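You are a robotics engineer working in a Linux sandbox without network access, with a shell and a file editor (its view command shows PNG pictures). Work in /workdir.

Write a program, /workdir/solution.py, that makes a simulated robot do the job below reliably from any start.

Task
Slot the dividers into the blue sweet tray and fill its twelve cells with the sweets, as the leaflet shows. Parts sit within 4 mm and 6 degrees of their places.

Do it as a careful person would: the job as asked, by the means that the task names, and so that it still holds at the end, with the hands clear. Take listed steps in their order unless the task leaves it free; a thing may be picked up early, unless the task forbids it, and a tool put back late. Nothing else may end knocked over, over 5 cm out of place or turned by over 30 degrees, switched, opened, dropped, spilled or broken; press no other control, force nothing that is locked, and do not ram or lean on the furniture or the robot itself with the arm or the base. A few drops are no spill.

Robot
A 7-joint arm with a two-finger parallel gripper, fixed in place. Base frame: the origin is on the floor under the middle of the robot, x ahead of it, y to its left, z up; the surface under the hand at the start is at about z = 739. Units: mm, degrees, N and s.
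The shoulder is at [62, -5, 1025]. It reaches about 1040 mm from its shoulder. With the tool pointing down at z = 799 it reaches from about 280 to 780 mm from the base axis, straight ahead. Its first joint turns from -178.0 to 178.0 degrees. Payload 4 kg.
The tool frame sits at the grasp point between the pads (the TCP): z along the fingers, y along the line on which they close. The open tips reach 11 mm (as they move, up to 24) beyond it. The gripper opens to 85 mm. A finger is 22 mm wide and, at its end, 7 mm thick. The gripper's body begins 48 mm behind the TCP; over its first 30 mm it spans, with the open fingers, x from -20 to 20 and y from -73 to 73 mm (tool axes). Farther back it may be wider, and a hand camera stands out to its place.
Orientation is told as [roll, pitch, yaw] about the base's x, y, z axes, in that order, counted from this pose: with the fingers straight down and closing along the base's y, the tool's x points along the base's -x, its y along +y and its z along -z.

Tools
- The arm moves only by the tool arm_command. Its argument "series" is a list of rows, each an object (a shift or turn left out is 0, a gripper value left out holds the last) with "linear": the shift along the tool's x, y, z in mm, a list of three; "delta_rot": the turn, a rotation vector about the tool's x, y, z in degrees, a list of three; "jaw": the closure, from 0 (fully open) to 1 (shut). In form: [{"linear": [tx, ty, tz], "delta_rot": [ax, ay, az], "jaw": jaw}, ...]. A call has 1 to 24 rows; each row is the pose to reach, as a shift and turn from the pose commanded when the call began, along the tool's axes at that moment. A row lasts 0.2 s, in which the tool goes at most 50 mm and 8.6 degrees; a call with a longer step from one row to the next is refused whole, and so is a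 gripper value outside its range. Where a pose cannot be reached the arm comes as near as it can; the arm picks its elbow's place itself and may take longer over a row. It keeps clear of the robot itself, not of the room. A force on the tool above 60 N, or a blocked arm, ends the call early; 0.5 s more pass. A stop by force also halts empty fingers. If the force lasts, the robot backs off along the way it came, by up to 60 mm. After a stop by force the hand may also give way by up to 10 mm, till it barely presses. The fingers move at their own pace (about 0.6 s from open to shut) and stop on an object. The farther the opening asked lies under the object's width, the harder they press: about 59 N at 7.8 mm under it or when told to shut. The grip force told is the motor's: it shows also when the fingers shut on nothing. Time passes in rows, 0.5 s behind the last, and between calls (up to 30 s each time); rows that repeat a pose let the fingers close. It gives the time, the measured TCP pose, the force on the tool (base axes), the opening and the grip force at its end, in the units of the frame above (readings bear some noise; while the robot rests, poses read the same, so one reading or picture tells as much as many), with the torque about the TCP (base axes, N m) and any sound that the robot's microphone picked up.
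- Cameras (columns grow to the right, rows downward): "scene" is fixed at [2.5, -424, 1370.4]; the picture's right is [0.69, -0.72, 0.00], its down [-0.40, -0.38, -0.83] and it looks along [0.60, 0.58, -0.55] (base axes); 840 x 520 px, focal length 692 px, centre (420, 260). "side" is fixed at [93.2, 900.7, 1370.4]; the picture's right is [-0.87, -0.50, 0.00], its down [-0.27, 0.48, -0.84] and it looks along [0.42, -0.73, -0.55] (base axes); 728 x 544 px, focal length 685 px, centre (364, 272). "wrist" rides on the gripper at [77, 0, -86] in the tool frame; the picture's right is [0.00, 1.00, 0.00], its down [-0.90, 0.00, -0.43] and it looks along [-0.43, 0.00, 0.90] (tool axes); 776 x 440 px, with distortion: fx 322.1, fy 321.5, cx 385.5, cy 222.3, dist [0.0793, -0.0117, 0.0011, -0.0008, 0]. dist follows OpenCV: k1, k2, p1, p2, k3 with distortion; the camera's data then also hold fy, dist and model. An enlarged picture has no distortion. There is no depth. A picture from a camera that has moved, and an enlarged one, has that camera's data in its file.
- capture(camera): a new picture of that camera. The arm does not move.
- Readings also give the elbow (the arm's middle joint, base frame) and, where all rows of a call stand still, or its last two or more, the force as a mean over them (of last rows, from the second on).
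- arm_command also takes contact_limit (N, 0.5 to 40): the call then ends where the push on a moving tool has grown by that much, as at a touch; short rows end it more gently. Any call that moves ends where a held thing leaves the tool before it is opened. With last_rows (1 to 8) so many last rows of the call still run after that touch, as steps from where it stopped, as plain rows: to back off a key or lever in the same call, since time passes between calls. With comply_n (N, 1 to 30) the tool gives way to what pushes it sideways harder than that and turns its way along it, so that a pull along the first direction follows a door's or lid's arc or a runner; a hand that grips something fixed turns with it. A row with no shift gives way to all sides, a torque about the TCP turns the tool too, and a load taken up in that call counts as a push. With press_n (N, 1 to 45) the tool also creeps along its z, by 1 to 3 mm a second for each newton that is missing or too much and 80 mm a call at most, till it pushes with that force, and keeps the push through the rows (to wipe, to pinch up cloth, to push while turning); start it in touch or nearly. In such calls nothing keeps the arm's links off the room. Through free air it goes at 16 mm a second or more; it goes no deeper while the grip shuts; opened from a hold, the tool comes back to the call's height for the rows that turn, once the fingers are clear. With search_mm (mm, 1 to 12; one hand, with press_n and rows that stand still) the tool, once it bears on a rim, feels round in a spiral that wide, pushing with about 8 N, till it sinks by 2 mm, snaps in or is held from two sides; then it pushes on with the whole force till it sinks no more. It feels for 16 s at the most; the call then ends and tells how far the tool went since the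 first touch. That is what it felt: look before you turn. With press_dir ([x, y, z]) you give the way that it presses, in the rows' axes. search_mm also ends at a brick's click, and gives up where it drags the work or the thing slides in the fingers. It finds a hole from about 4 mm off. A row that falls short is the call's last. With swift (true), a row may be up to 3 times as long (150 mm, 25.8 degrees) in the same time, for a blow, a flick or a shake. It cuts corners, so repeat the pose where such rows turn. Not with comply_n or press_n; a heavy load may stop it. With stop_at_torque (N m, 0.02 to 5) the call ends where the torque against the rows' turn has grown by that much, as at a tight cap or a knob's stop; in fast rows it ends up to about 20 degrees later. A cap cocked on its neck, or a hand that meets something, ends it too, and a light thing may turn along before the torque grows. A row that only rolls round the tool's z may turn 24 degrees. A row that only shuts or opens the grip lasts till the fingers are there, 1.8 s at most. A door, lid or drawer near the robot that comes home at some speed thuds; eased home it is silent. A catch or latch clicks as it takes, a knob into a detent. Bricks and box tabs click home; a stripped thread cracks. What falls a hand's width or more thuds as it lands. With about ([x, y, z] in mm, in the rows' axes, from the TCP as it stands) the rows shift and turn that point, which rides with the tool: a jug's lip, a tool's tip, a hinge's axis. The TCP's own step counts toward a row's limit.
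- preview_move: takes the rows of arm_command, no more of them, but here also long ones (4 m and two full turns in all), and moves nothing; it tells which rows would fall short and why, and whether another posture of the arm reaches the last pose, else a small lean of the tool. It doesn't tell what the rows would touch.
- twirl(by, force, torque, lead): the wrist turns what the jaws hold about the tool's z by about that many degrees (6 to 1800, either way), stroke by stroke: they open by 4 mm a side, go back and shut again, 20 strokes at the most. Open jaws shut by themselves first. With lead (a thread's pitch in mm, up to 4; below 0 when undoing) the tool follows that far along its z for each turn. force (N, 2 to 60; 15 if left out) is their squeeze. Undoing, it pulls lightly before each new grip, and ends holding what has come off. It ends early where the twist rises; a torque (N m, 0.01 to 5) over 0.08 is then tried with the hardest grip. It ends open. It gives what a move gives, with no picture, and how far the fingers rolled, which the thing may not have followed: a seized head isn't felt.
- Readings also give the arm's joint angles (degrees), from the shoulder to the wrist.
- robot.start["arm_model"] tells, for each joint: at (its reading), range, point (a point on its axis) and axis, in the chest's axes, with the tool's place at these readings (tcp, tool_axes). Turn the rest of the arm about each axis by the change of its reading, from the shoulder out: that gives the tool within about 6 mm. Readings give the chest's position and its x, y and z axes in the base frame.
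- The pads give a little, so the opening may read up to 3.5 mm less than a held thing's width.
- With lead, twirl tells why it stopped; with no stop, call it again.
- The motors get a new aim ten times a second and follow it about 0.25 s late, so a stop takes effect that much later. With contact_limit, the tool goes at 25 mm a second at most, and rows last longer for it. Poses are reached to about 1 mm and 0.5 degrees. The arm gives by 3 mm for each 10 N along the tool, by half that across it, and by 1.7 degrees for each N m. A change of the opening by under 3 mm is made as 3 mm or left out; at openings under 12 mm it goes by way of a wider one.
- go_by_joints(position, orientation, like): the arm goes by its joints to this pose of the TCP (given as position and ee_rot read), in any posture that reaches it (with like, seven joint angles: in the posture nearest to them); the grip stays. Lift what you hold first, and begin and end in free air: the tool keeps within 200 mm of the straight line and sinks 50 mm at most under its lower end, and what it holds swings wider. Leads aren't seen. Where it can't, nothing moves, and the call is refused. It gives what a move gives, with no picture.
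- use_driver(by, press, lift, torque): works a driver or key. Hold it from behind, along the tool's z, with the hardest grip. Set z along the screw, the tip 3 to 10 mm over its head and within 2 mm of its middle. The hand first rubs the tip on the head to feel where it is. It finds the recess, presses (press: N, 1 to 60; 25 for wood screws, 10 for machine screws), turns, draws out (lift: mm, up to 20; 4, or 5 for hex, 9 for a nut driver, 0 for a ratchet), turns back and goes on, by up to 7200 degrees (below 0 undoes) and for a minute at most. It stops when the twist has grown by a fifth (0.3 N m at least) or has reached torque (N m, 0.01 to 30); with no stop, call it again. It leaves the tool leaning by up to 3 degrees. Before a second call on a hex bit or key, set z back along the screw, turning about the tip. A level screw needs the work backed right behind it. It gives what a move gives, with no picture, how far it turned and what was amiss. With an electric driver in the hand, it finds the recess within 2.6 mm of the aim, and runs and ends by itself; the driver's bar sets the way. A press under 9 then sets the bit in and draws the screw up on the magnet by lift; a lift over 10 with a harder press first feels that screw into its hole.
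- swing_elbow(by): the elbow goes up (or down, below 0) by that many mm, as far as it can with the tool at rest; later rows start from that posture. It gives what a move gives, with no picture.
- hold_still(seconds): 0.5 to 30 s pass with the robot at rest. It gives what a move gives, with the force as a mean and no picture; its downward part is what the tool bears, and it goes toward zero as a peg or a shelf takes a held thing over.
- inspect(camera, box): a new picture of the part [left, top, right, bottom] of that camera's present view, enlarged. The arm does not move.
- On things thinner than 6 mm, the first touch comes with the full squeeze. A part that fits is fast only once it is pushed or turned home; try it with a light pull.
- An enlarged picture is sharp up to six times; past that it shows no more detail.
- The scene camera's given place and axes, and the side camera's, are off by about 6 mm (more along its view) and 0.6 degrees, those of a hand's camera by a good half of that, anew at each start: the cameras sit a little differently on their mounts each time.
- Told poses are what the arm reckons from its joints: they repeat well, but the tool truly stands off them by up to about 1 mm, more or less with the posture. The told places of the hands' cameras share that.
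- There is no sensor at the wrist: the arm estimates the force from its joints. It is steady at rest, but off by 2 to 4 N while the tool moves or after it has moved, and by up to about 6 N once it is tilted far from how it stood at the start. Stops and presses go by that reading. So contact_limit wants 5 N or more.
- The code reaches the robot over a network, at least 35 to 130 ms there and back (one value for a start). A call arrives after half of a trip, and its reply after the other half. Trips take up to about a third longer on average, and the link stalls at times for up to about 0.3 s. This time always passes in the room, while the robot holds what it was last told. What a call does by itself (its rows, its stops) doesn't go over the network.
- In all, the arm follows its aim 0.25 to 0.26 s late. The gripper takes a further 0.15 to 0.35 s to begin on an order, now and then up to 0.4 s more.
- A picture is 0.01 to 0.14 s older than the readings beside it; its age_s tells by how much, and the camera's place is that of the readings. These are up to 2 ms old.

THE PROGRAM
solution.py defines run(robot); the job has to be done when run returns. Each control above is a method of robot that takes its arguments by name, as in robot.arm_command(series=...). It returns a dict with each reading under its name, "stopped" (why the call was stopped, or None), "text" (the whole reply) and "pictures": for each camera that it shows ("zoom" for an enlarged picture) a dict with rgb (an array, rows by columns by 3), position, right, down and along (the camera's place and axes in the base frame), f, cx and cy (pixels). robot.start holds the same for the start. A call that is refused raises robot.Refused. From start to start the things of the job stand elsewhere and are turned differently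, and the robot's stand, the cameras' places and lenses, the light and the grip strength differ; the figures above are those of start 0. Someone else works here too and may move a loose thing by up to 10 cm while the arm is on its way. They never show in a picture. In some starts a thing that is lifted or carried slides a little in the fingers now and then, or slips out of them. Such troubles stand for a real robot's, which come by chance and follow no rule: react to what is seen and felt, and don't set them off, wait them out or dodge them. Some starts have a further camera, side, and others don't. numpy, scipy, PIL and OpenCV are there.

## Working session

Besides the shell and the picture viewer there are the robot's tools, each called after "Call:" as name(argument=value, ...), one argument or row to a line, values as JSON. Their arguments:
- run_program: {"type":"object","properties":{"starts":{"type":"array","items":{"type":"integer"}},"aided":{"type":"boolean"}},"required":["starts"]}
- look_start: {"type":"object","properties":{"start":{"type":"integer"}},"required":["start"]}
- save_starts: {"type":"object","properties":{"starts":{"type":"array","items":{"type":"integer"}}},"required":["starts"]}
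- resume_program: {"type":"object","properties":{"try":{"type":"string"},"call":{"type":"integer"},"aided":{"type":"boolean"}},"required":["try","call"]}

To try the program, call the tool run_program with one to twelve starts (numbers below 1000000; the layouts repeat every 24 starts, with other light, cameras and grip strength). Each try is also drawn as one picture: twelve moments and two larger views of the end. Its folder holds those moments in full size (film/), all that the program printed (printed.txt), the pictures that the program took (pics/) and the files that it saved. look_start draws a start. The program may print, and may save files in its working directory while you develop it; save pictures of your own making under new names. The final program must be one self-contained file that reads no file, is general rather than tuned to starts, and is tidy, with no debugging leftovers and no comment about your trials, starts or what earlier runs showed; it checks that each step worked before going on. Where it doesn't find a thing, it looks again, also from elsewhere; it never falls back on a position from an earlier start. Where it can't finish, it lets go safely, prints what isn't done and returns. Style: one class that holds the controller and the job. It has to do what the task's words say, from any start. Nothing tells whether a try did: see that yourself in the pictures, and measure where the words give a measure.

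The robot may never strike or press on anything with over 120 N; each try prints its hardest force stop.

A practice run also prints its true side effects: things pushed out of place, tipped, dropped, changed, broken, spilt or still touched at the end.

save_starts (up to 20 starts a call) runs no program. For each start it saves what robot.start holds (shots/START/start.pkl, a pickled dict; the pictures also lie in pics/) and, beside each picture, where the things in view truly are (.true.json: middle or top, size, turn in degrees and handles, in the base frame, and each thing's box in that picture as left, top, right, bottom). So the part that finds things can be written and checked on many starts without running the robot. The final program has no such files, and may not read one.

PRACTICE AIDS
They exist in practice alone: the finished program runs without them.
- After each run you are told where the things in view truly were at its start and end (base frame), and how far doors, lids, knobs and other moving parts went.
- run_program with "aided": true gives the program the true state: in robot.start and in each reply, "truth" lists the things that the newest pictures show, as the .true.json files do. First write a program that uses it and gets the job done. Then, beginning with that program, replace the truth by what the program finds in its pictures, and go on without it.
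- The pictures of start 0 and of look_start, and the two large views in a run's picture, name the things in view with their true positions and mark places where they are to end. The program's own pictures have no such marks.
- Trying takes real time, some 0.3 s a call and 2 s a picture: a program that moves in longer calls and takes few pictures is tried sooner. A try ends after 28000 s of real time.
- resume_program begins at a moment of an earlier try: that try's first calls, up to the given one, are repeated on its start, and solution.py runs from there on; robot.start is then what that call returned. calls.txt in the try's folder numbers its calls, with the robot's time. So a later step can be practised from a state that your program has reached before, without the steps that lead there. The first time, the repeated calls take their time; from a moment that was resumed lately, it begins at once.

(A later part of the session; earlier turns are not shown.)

View /workdir/dev/scene0.png

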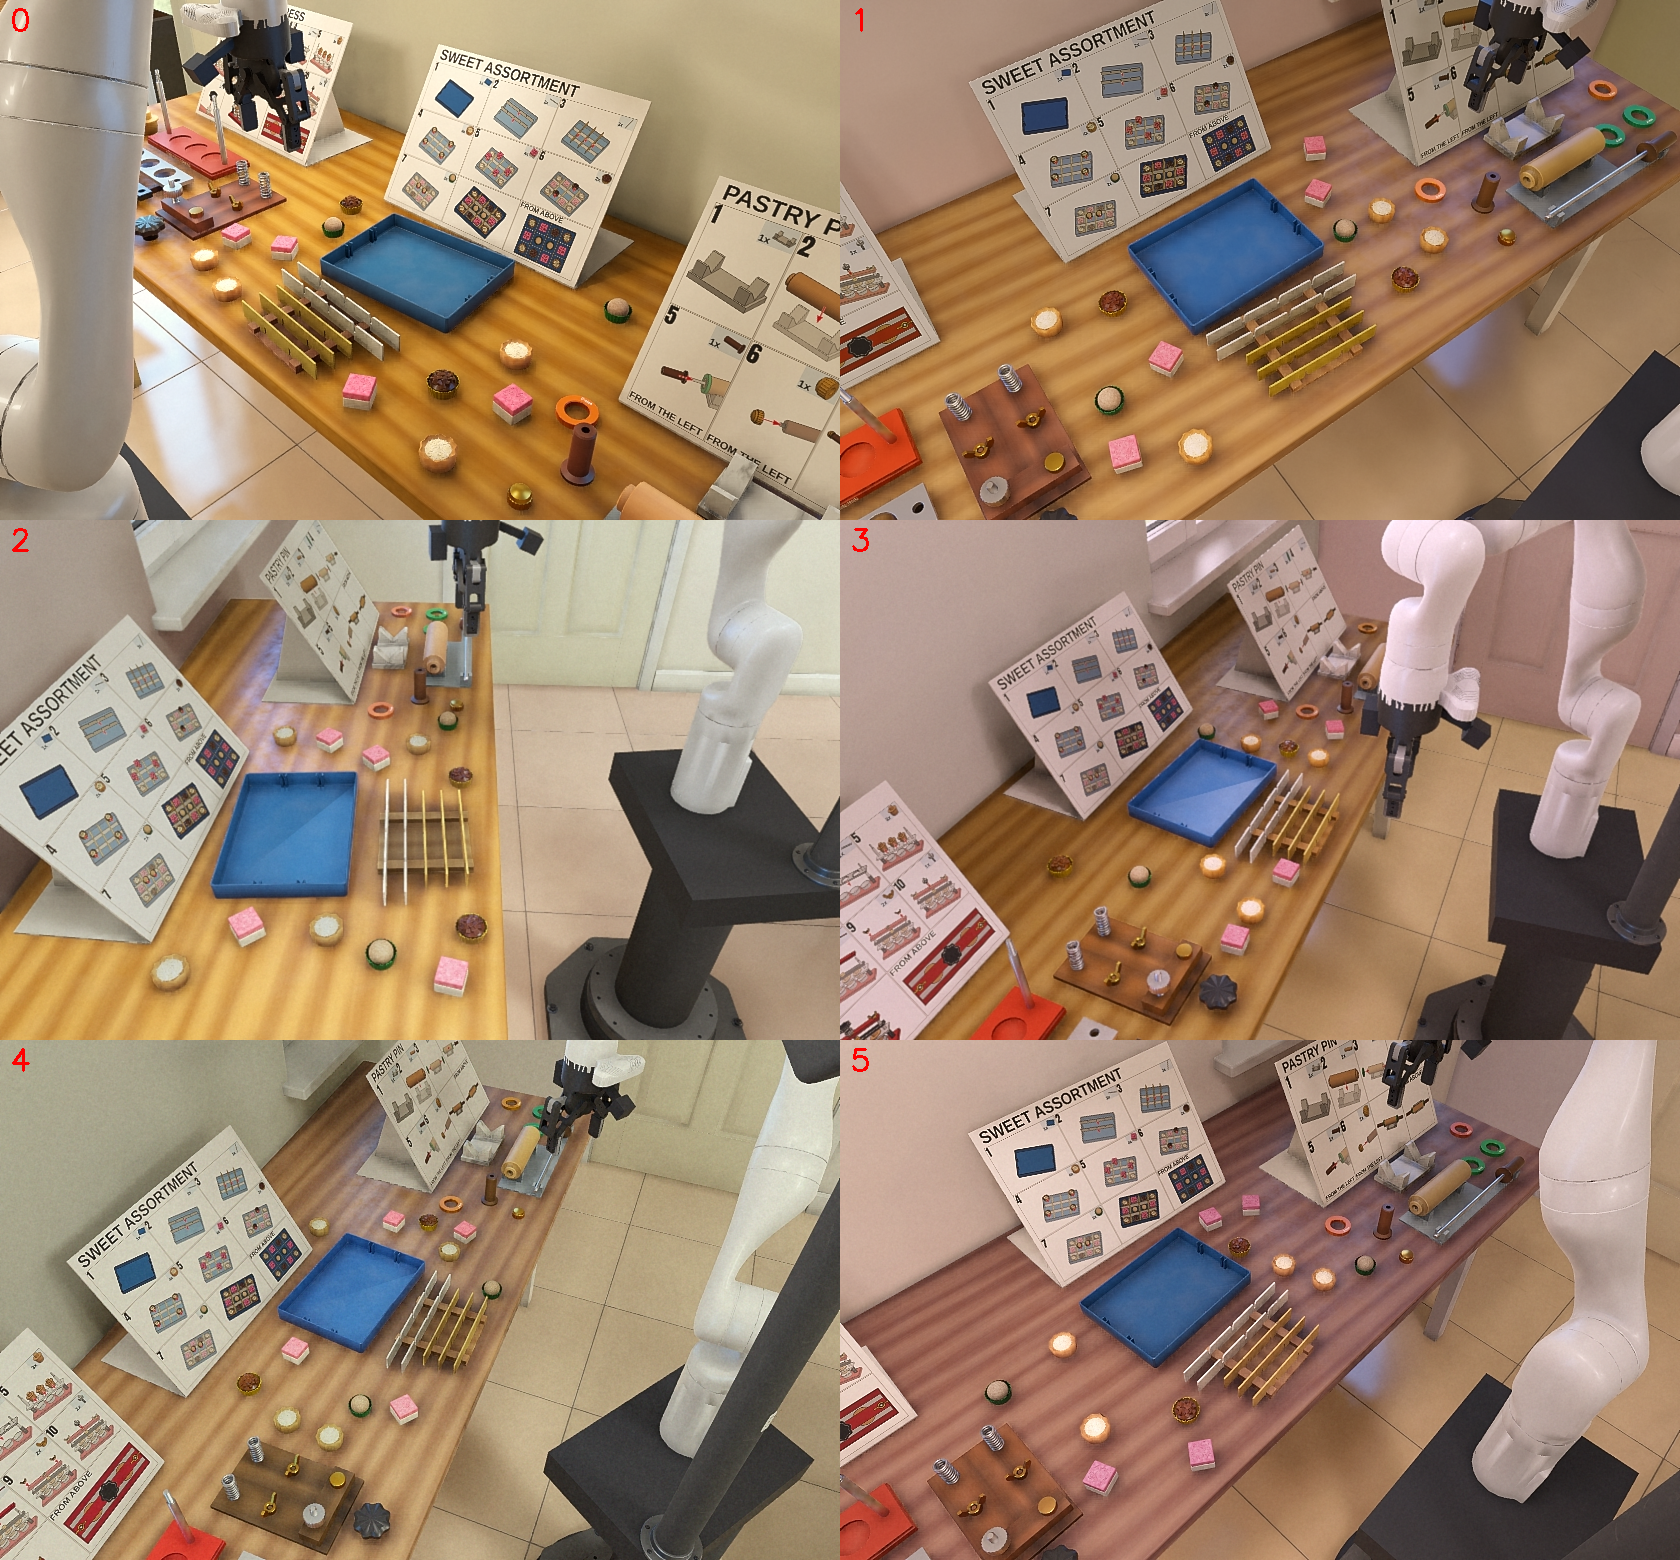

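View /workdir/dev/scene1.png

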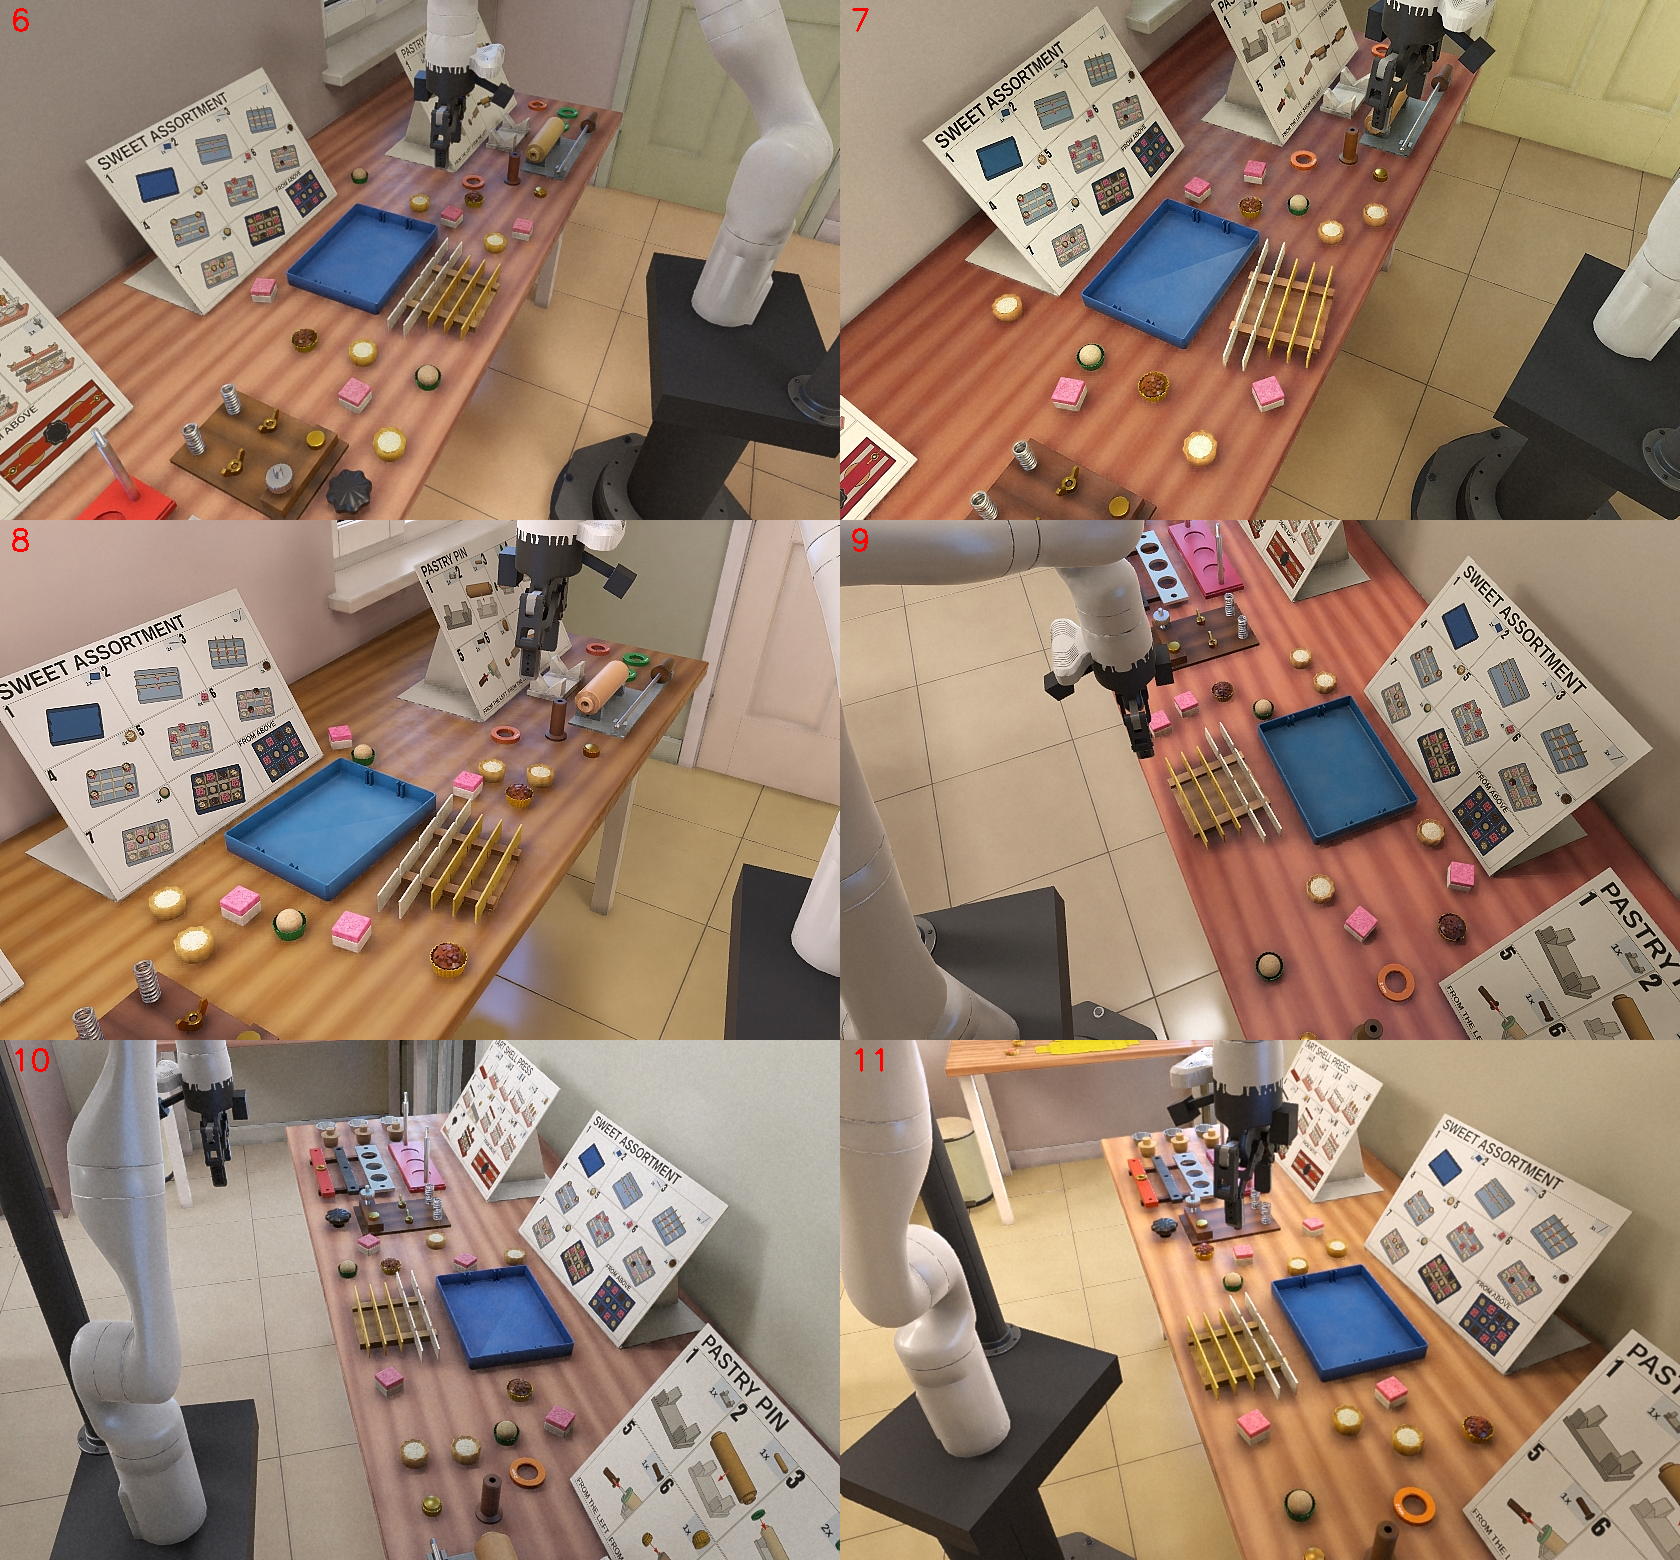

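View /workdir/dev/scene2.png

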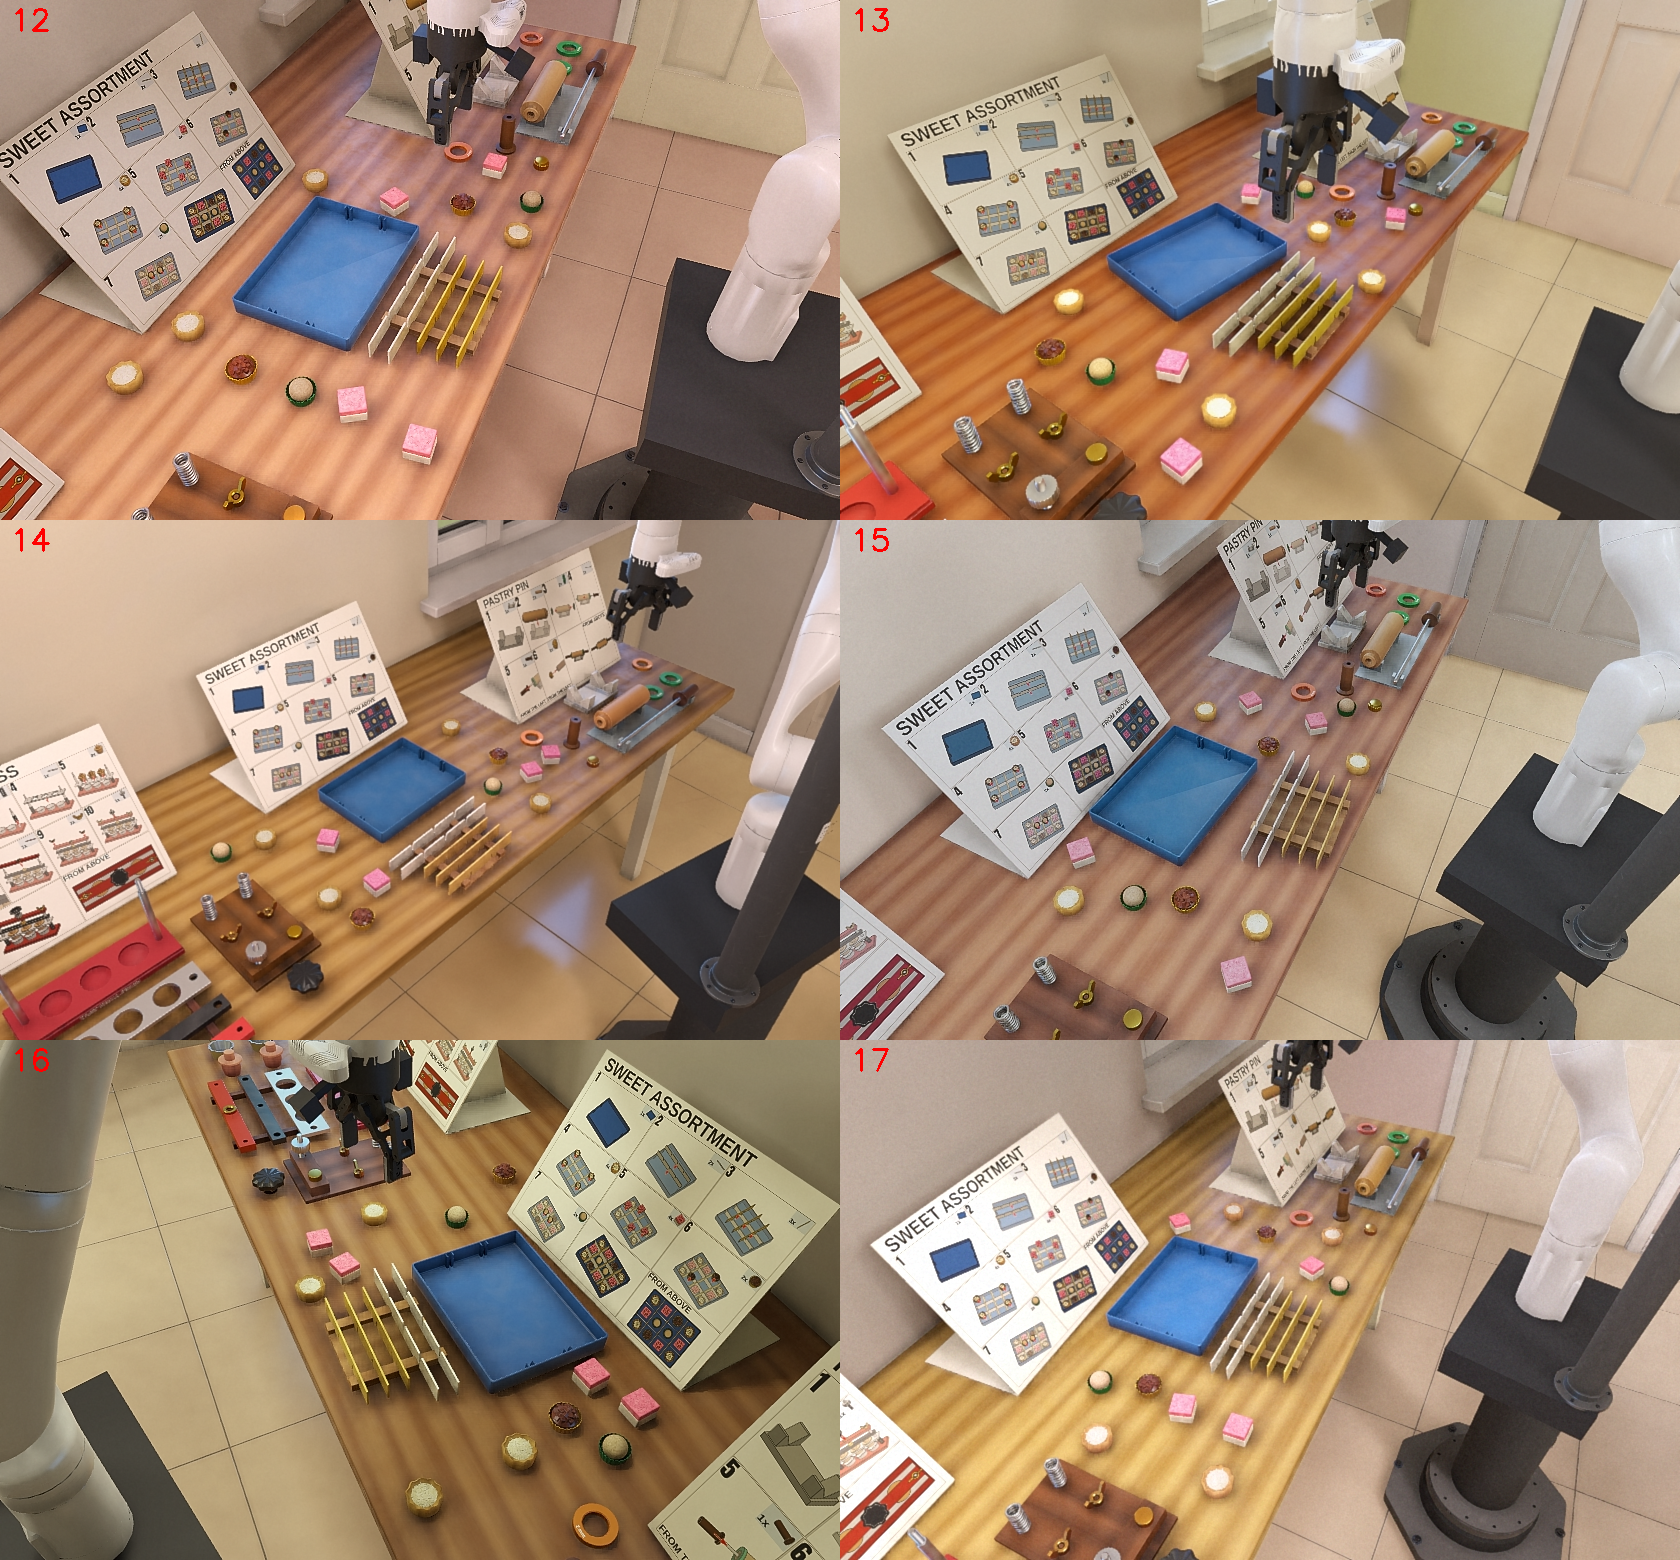

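View /workdir/dev/scene3.png

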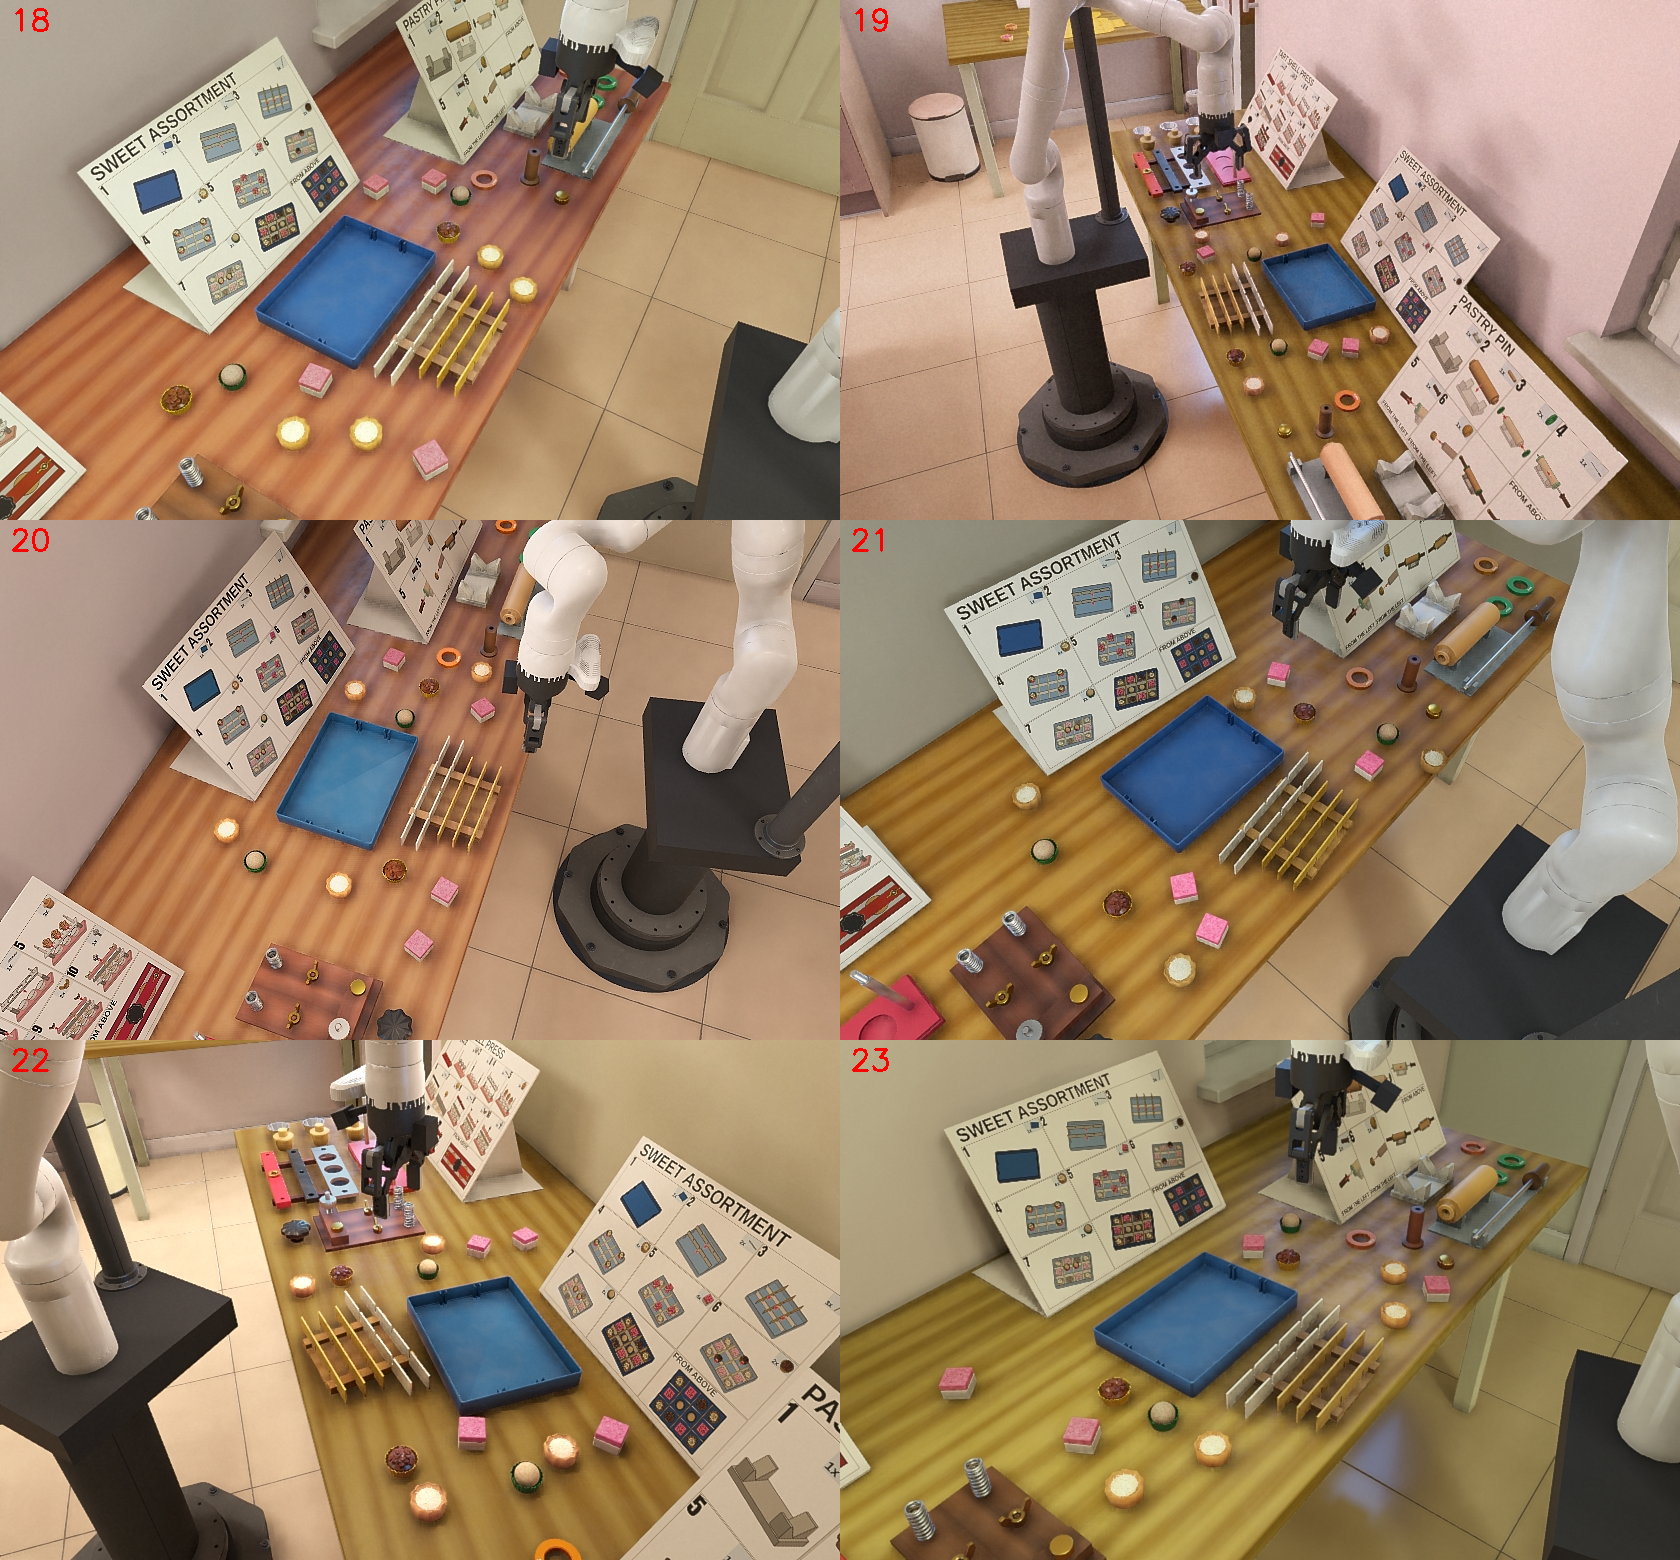

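```bash
cd /workdir; cat > solution.py <<'E'
import numpy as np, os, sys
def run(robot):
    print(os.getcwd(), sys.version, os.listdir('.'))
    print([a for a in dir(robot) if not a.startswith('_')])
    print(robot.start.keys())
    if 'truth' in robot.start: print(robot.start['truth'])
    for box in ([130,0,430,262],[230,50,430,190],[170,100,370,240],[340,90,440,180],[280,170,490,340],[360,250,545,405],[180,270,400,480],[300,270,400,340],[380,170,480,240]):
        r=robot.inspect(camera='scene',box=box)
        print(r['text']); print({k:(v if k!='rgb' else v.shape) for k,v in r['pictures']['zoom'].items()})
    r=robot.capture(camera='wrist')
    print(r['text'], r.keys())
E
```

```text
(no output)
```

Call:
run_program(
  starts=[1],
  aided=true,
)

```text
start 1: the program ran to its end; ended at 2 s after 10 calls; force stops 0; side effects: none; picture: runs/004_start1/film.png
truly, at the start (base frame, mm): blue sweet tray middle [708.0, 205.0, 751.0], turned -95.0 degrees; long divider middle [550.0, 218.0, 755.0], turned -100.0 degrees; long divider middle [579.0, 214.0, 755.0], turned -100.0 degrees; short divider middle [464.0, 233.0, 755.0], turned -100.0 degrees; short divider middle [493.0, 228.0, 755.0], turned -100.0 degrees; short divider middle [521.0, 223.0, 755.0], turned -100.0 degrees; coconut tart middle [488.0, 443.0, 747.0], turned -32.0 degrees; coconut drop middle [749.0, 393.0, 750.0], turned 152.0 degrees; pink coconut square middle [617.0, 393.0, 749.0], turned 111.0 degrees; coconut tart middle [787.0, 484.0, 747.0], turned -139.0 degrees; pink coconut square middle [542.0, 516.0, 749.0], turned -114.0 degrees; tamarind ball middle [619.0, 488.0, 751.0], turned -167.0 degrees; tamarind ball middle [612.0, 33.0, 751.0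], turned 62.0 degrees; pink coconut square middle [699.0, 8.0, 749.0], turned -70.0 degrees; coconut tart middle [502.0, -56.0, 747.0], turned 1.0 degrees; pink coconut square middle [782.0, -67.0, 749.0], turned 144.0 degrees
truly, at the end (base frame, mm): blue sweet tray middle [708.0, 205.0, 751.0], turned -95.0 degrees; long divider middle [550.0, 218.0, 755.0], turned -100.0 degrees; long divider middle [579.0, 214.0, 755.0], turned -100.0 degrees; short divider middle [464.0, 233.0, 755.0], turned -100.0 degrees; short divider middle [493.0, 228.0, 755.0], turned -100.0 degrees; short divider middle [521.0, 223.0, 755.0], turned -100.0 degrees; coconut tart middle [488.0, 443.0, 747.0], turned -32.0 degrees; coconut drop middle [749.0, 393.0, 750.0], turned 152.0 degrees; pink coconut square middle [617.0, 393.0, 749.0], turned 111.0 degrees; coconut tart middle [787.0, 484.0, 747.0], turned -139.0 degrees; pink coconut square middle [542.0, 516.0, 749.0], turned -114.0 degrees; tamarind ball middle [619.0, 488.0, 751.0], turned -167.0 degrees; tamarind ball middle [612.0, 33.0, 751.0], turned 62.0 degrees; pink coconut square middle [699.0, 8.0, 749.0], turned -70.0 degrees; coconut tart middle [502.0, -56.0, 747.0], turned 1.0 degrees; pink coconut square middle [782.0, -67.0, 749.0], turned 144.0 degrees
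, 840, 3)}
3.71 times; it has an f, cx and cy of its own
{'position': array([ 166.1,  604.4, 1575.5]), 'right': array([-0.673 , -0.7397,  0.    ]), 'down': array([-0.5849,  0.5322, -0.612 ]), 'along': array([ 0.4527, -0.4119, -0.7908]), 'f': 2510.2, 'cx': 754.3, 'cy': 780.0, 'age_s': 0.045, 'rgb': (520, 840, 3)}
3.71 times; it has an f, cx and cy of its own
{'position': array([ 166.1,  604.4, 1575.5]), 'right': array([-0.673 , -0.7397,  0.    ]), 'down': array([-0.5849,  0.5322, -0.612 ]), 'along': array([ 0.4527, -0.4119, -0.7908]), 'f': 2510.2, 'cx': 977.1, 'cy': 594.3, 'age_s': 0.048, 'rgb': (520, 840, 3)}
5.78 times; it has an f, cx and cy of its own
{'position': array([ 166.1,  604.4, 1575.5]), 'right': array([-0.673 , -0.7397,  0.    ]), 'down': array([-0.5849,  0.5322, -0.612 ]), 'along': array([ 0.4527, -0.4119, -0.7908]), 'f': 3904.7, 'cx': 593.3, 'cy': 982.2, 'age_s': 0.031, 'rgb': (520, 840, 3)}
3.06 times; it has an f, cx and cy of its own
{'position': array([ 166.1,  604.4, 1575.5]), 'right': array([-0.673 , -0.7397,  0.    ]), 'down': array([-0.5849,  0.5322, -0.612 ]), 'along': array([ 0.4527, -0.4119, -0.7908]), 'f': 2067.2, 'cx': 527.1, 'cy': 275.3, 'age_s': 0.044, 'rgb': (520, 840, 3)}
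3.35 times; it has an f, cx and cy of its own
{'position': array([ 166.1,  604.4, 1575.5]), 'right': array([-0.673 , -0.7397,  0.    ]), 'down': array([-0.5849,  0.5322, -0.612 ]), 'along': array([ 0.4527, -0.4119, -0.7908]), 'f': 2267.3, 'cx': 311.0, 'cy': 33.5, 'age_s': 0.027, 'rgb': (520, 840, 3)}
2.48 times; it has an f, cx and cy of its own
{'position': array([ 166.1,  604.4, 1575.5]), 'right': array([-0.673 , -0.7397,  0.    ]), 'down': array([-0.5849,  0.5322, -0.612 ]), 'along': array([ 0.4527, -0.4119, -0.7908]), 'f': 1673.4, 'cx': 741.9, 'cy': -24.8, 'age_s': 0.02, 'rgb': (520, 840, 3)}
7.43 times; it has an f, cx and cy of its own
{'position': array([ 166.1,  604.4, 1575.5]), 'right': array([-0.673 , -0.7397,  0.    ]), 'down': array([-0.5849,  0.5322, -0.612 ]), 'along': array([ 0.4527, -0.4119, -0.7908]), 'f': 5020.3, 'cx': 940.0, 'cy': -74.3, 'age_s': 0.023, 'rgb': (520, 840, 3)}
7.43 times; it has an f, cx and cy of its own
{'position': array([ 166.1,  604.4, 1575.5]), 'right': array([-0.673 , -0.7397,  0.    ]), 'down': array([-0.5849,  0.5322, -0.612 ]), 'along': array([ 0.4527, -0.4119, -0.7908]), 'f': 5020.3, 'cx': 345.7, 'cy': 668.6, 'age_s': 0.016, 'rgb': (520, 840, 3)}
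taken dict_keys(['stopped', 'text', 'taken', 'truth', 'pictures'])
```

```bash
cd /workdir; ls -R runs/004_start1; head -c 3000 runs/004_start1/printed.txt; cat runs/004_start1/calls.txt; python3 -c "
import cv2,glob,numpy as np
f=sorted(glob.glob('runs/004_start1/pics/*zoom*.png'))
print(f)
im=[cv2.imread(x) for x in f]
cv2.imwrite('dev/a.png',np.vstack([np.hstack(im[0:2]),np.hstack(im[2:4])]))
cv2.imwrite('dev/b.png',np.vstack([np.hstack(im[4:6]),np.hstack(im[7:9])]))
"
```

```text
runs/004_start1:
calls.txt
film
film.png
pics
printed.txt
solution.py

runs/004_start1/film:
00_0s.png
01_0s.png
02_0s.png
03_0s.png
04_0s.png
05_0s.png
06_2s.png
07_2s.png
08_2s.png
09_2s.png
10_2s.png
11_2s.png

runs/004_start1/pics:
000_scene.json
000_scene.png
000_side.json
000_side.png
000_wrist.json
000_wrist.png
001_zoom.json
001_zoom.png
002_zoom.json
002_zoom.png
003_zoom.json
003_zoom.png
004_zoom.json
004_zoom.png
005_zoom.json
005_zoom.png
006_zoom.json
006_zoom.png
007_zoom.json
007_zoom.png
008_zoom.json
008_zoom.png
009_zoom.json
009_zoom.png
010_wrist.json
010_wrist.png
/workdir/runs/004_start1 3.13.15 (main, Aug  5 2026, 12:25:43) [GCC 15.3.0] ['.link', 'solution.py', 'printed.txt', 'pics']
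['Refused', 'start']
dict_keys(['stopped', 'text', 'time_s', 'position', 'ee_rot', 'ft_force', 'ft_torque', 'opening', 'grasp_force', 'joint angles', 'elbow', 'chest position', 'chest axes', 'truth', 'pictures', 'arm_model'])
[{'name': 'blue sweet tray', 'centre': [708.0, 205.0, 751.0], 'size': [250.0, 189.0, 30.0], 'yaw': -95.0, 'tilt': 0, 'foot_top_z': [736.0, 766.0]}, {'name': 'long divider', 'centre': [550.0, 218.0, 755.0], 'size': [242.0, 2.0, 28.0], 'yaw': -100.0, 'tilt': 0, 'foot_top_z': [741.0, 769.0]}, {'name': 'long divider', 'centre': [579.0, 214.0, 755.0], 'size': [242.0, 2.0, 28.0], 'yaw': -100.0, 'tilt': 0, 'foot_top_z': [741.0, 769.0]}, {'name': 'short divider', 'centre': [464.0, 233.0, 755.0], 'size': [181.0, 2.0, 28.0], 'yaw': -100.0, 'tilt': 0, 'foot_top_z': [741.0, 769.0]}, {'name': 'short divider', 'centre': [493.0, 228.0, 755.0], 'size': [181.0, 2.0, 28.0], 'yaw': -100.0, 'tilt': 0, 'foot_top_z': [741.0, 769.0]}, {'name': 'short divider', 'centre': [521.0, 223.0, 755.0], 'size': [181.0, 2.0, 28.0], 'yaw': -100.0, 'tilt': 0, 'foot_top_z': [741.0, 769.0]}, {'name': 'coconut tart', 'centre': [488.0, 443.0, 747.0], 'size': [44.0, 44.0, 22.0], 'yaw': -32.0, 'tilt': 0, 'foot_top_z': [736.0, 758.0]}, {'name': 'coconut drop', 'centre': [749.0, 393.0, 750.0], 'size': [42.0, 41.0, 28.0], 'yaw': 152.0, 'tilt': 0, 'foot_top_z': [736.0, 764.0]}, {'name': 'pink coconut square', 'centre': [617.0, 393.0, 749.0], 'size': [35.0, 35.0, 28.0], 'yaw': 111.0, 'tilt': 0, 'foot_top_z': [736.0, 763.0]}, {'name': 'coconut tart', 'centre': [787.0, 484.0, 747.0], 'size': [44.0, 44.0, 22.0], 'yaw': -139.0, 'tilt': 0, 'foot_top_z': [736.0, 758.0]}, {'name': 'pink coconut square', 'centre': [542.0, 516.0, 749.0], 'size': [35.0, 35.0, 28.0], 'yaw': -114.0, 'tilt': 0, 'foot_top_z':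 [736.0, 763.0]}, {'name': 'tamarind ball', 'centre': [619.0, 488.0, 751.0], 'size': [40.0, 39.0, 30.0], 'yaw': -167.0, 'tilt': 0, 'foot_top_z': [736.0, 766.0]}, {'name': 'tamarind ball', 'centre': [612.0, 33.0, 751.0], 'size': [40.0, 39.0, 30.0], 'yaw': 62.0, 'tilt': 0, 'foot_top_z': [736.0, 766.0]}, {'name': 'pink coconut square', 'centre': [699.0, 8.0, 749.0], 'size': [35.0, 35.0, 28.0], 'yaw': -70.0, 'tilt': 0, 'foot_top_z': [736.0, 763.0]}, {'name': 'coconut tart', 'centre': [502.0, -56.0, 747.0], 'size': [44.0, 44.0, 22.0], 'yaw': 1.0, 'tilt': 0, 'foot_top_z': [736.0, 758.0]}, {'name': 'pink coconut square', 'centre': [782.0, -67.0, 749.0], 'size': [35.0, 35.0, 28.0], 'yaw': 144.0, 'tilt': 0, 'foot_top_z': [736.0, 763.0]}]
1.98 times; it has an f, cx and cy of its own
{'position': array([ 166.1,  604.4, 1575.5]), 'right': array([-0.673 , -0.7397,  0.    ]), 'down': array([-0.5849,  0.5322, -0.612 ]), 'along': array([ 0.4527, -0.4119, -0.7908]), 'f': 1341.3, 'cx': 697.9, 'cy': 516.0, 'age_s': 0.018, 'rgb': (520, 840, 3)}
3.71 times; it has an f, cx and cy1 0.1 s inspect
2 0.3 s inspect
3 0.5 s inspect
4 0.6 s inspect
5 0.8 s inspect
6 0.9 s inspect
7 1.1 s inspect
8 1.3 s inspect
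9 1.5 s inspect
10 1.7 s capture
['runs/004_start1/pics/001_zoom.png', 'runs/004_start1/pics/002_zoom.png', 'runs/004_start1/pics/003_zoom.png', 'runs/004_start1/pics/004_zoom.png', 'runs/004_start1/pics/005_zoom.png', 'runs/004_start1/pics/006_zoom.png', 'runs/004_start1/pics/007_zoom.png', 'runs/004_start1/pics/008_zoom.png', 'runs/004_start1/pics/009_zoom.png']
```

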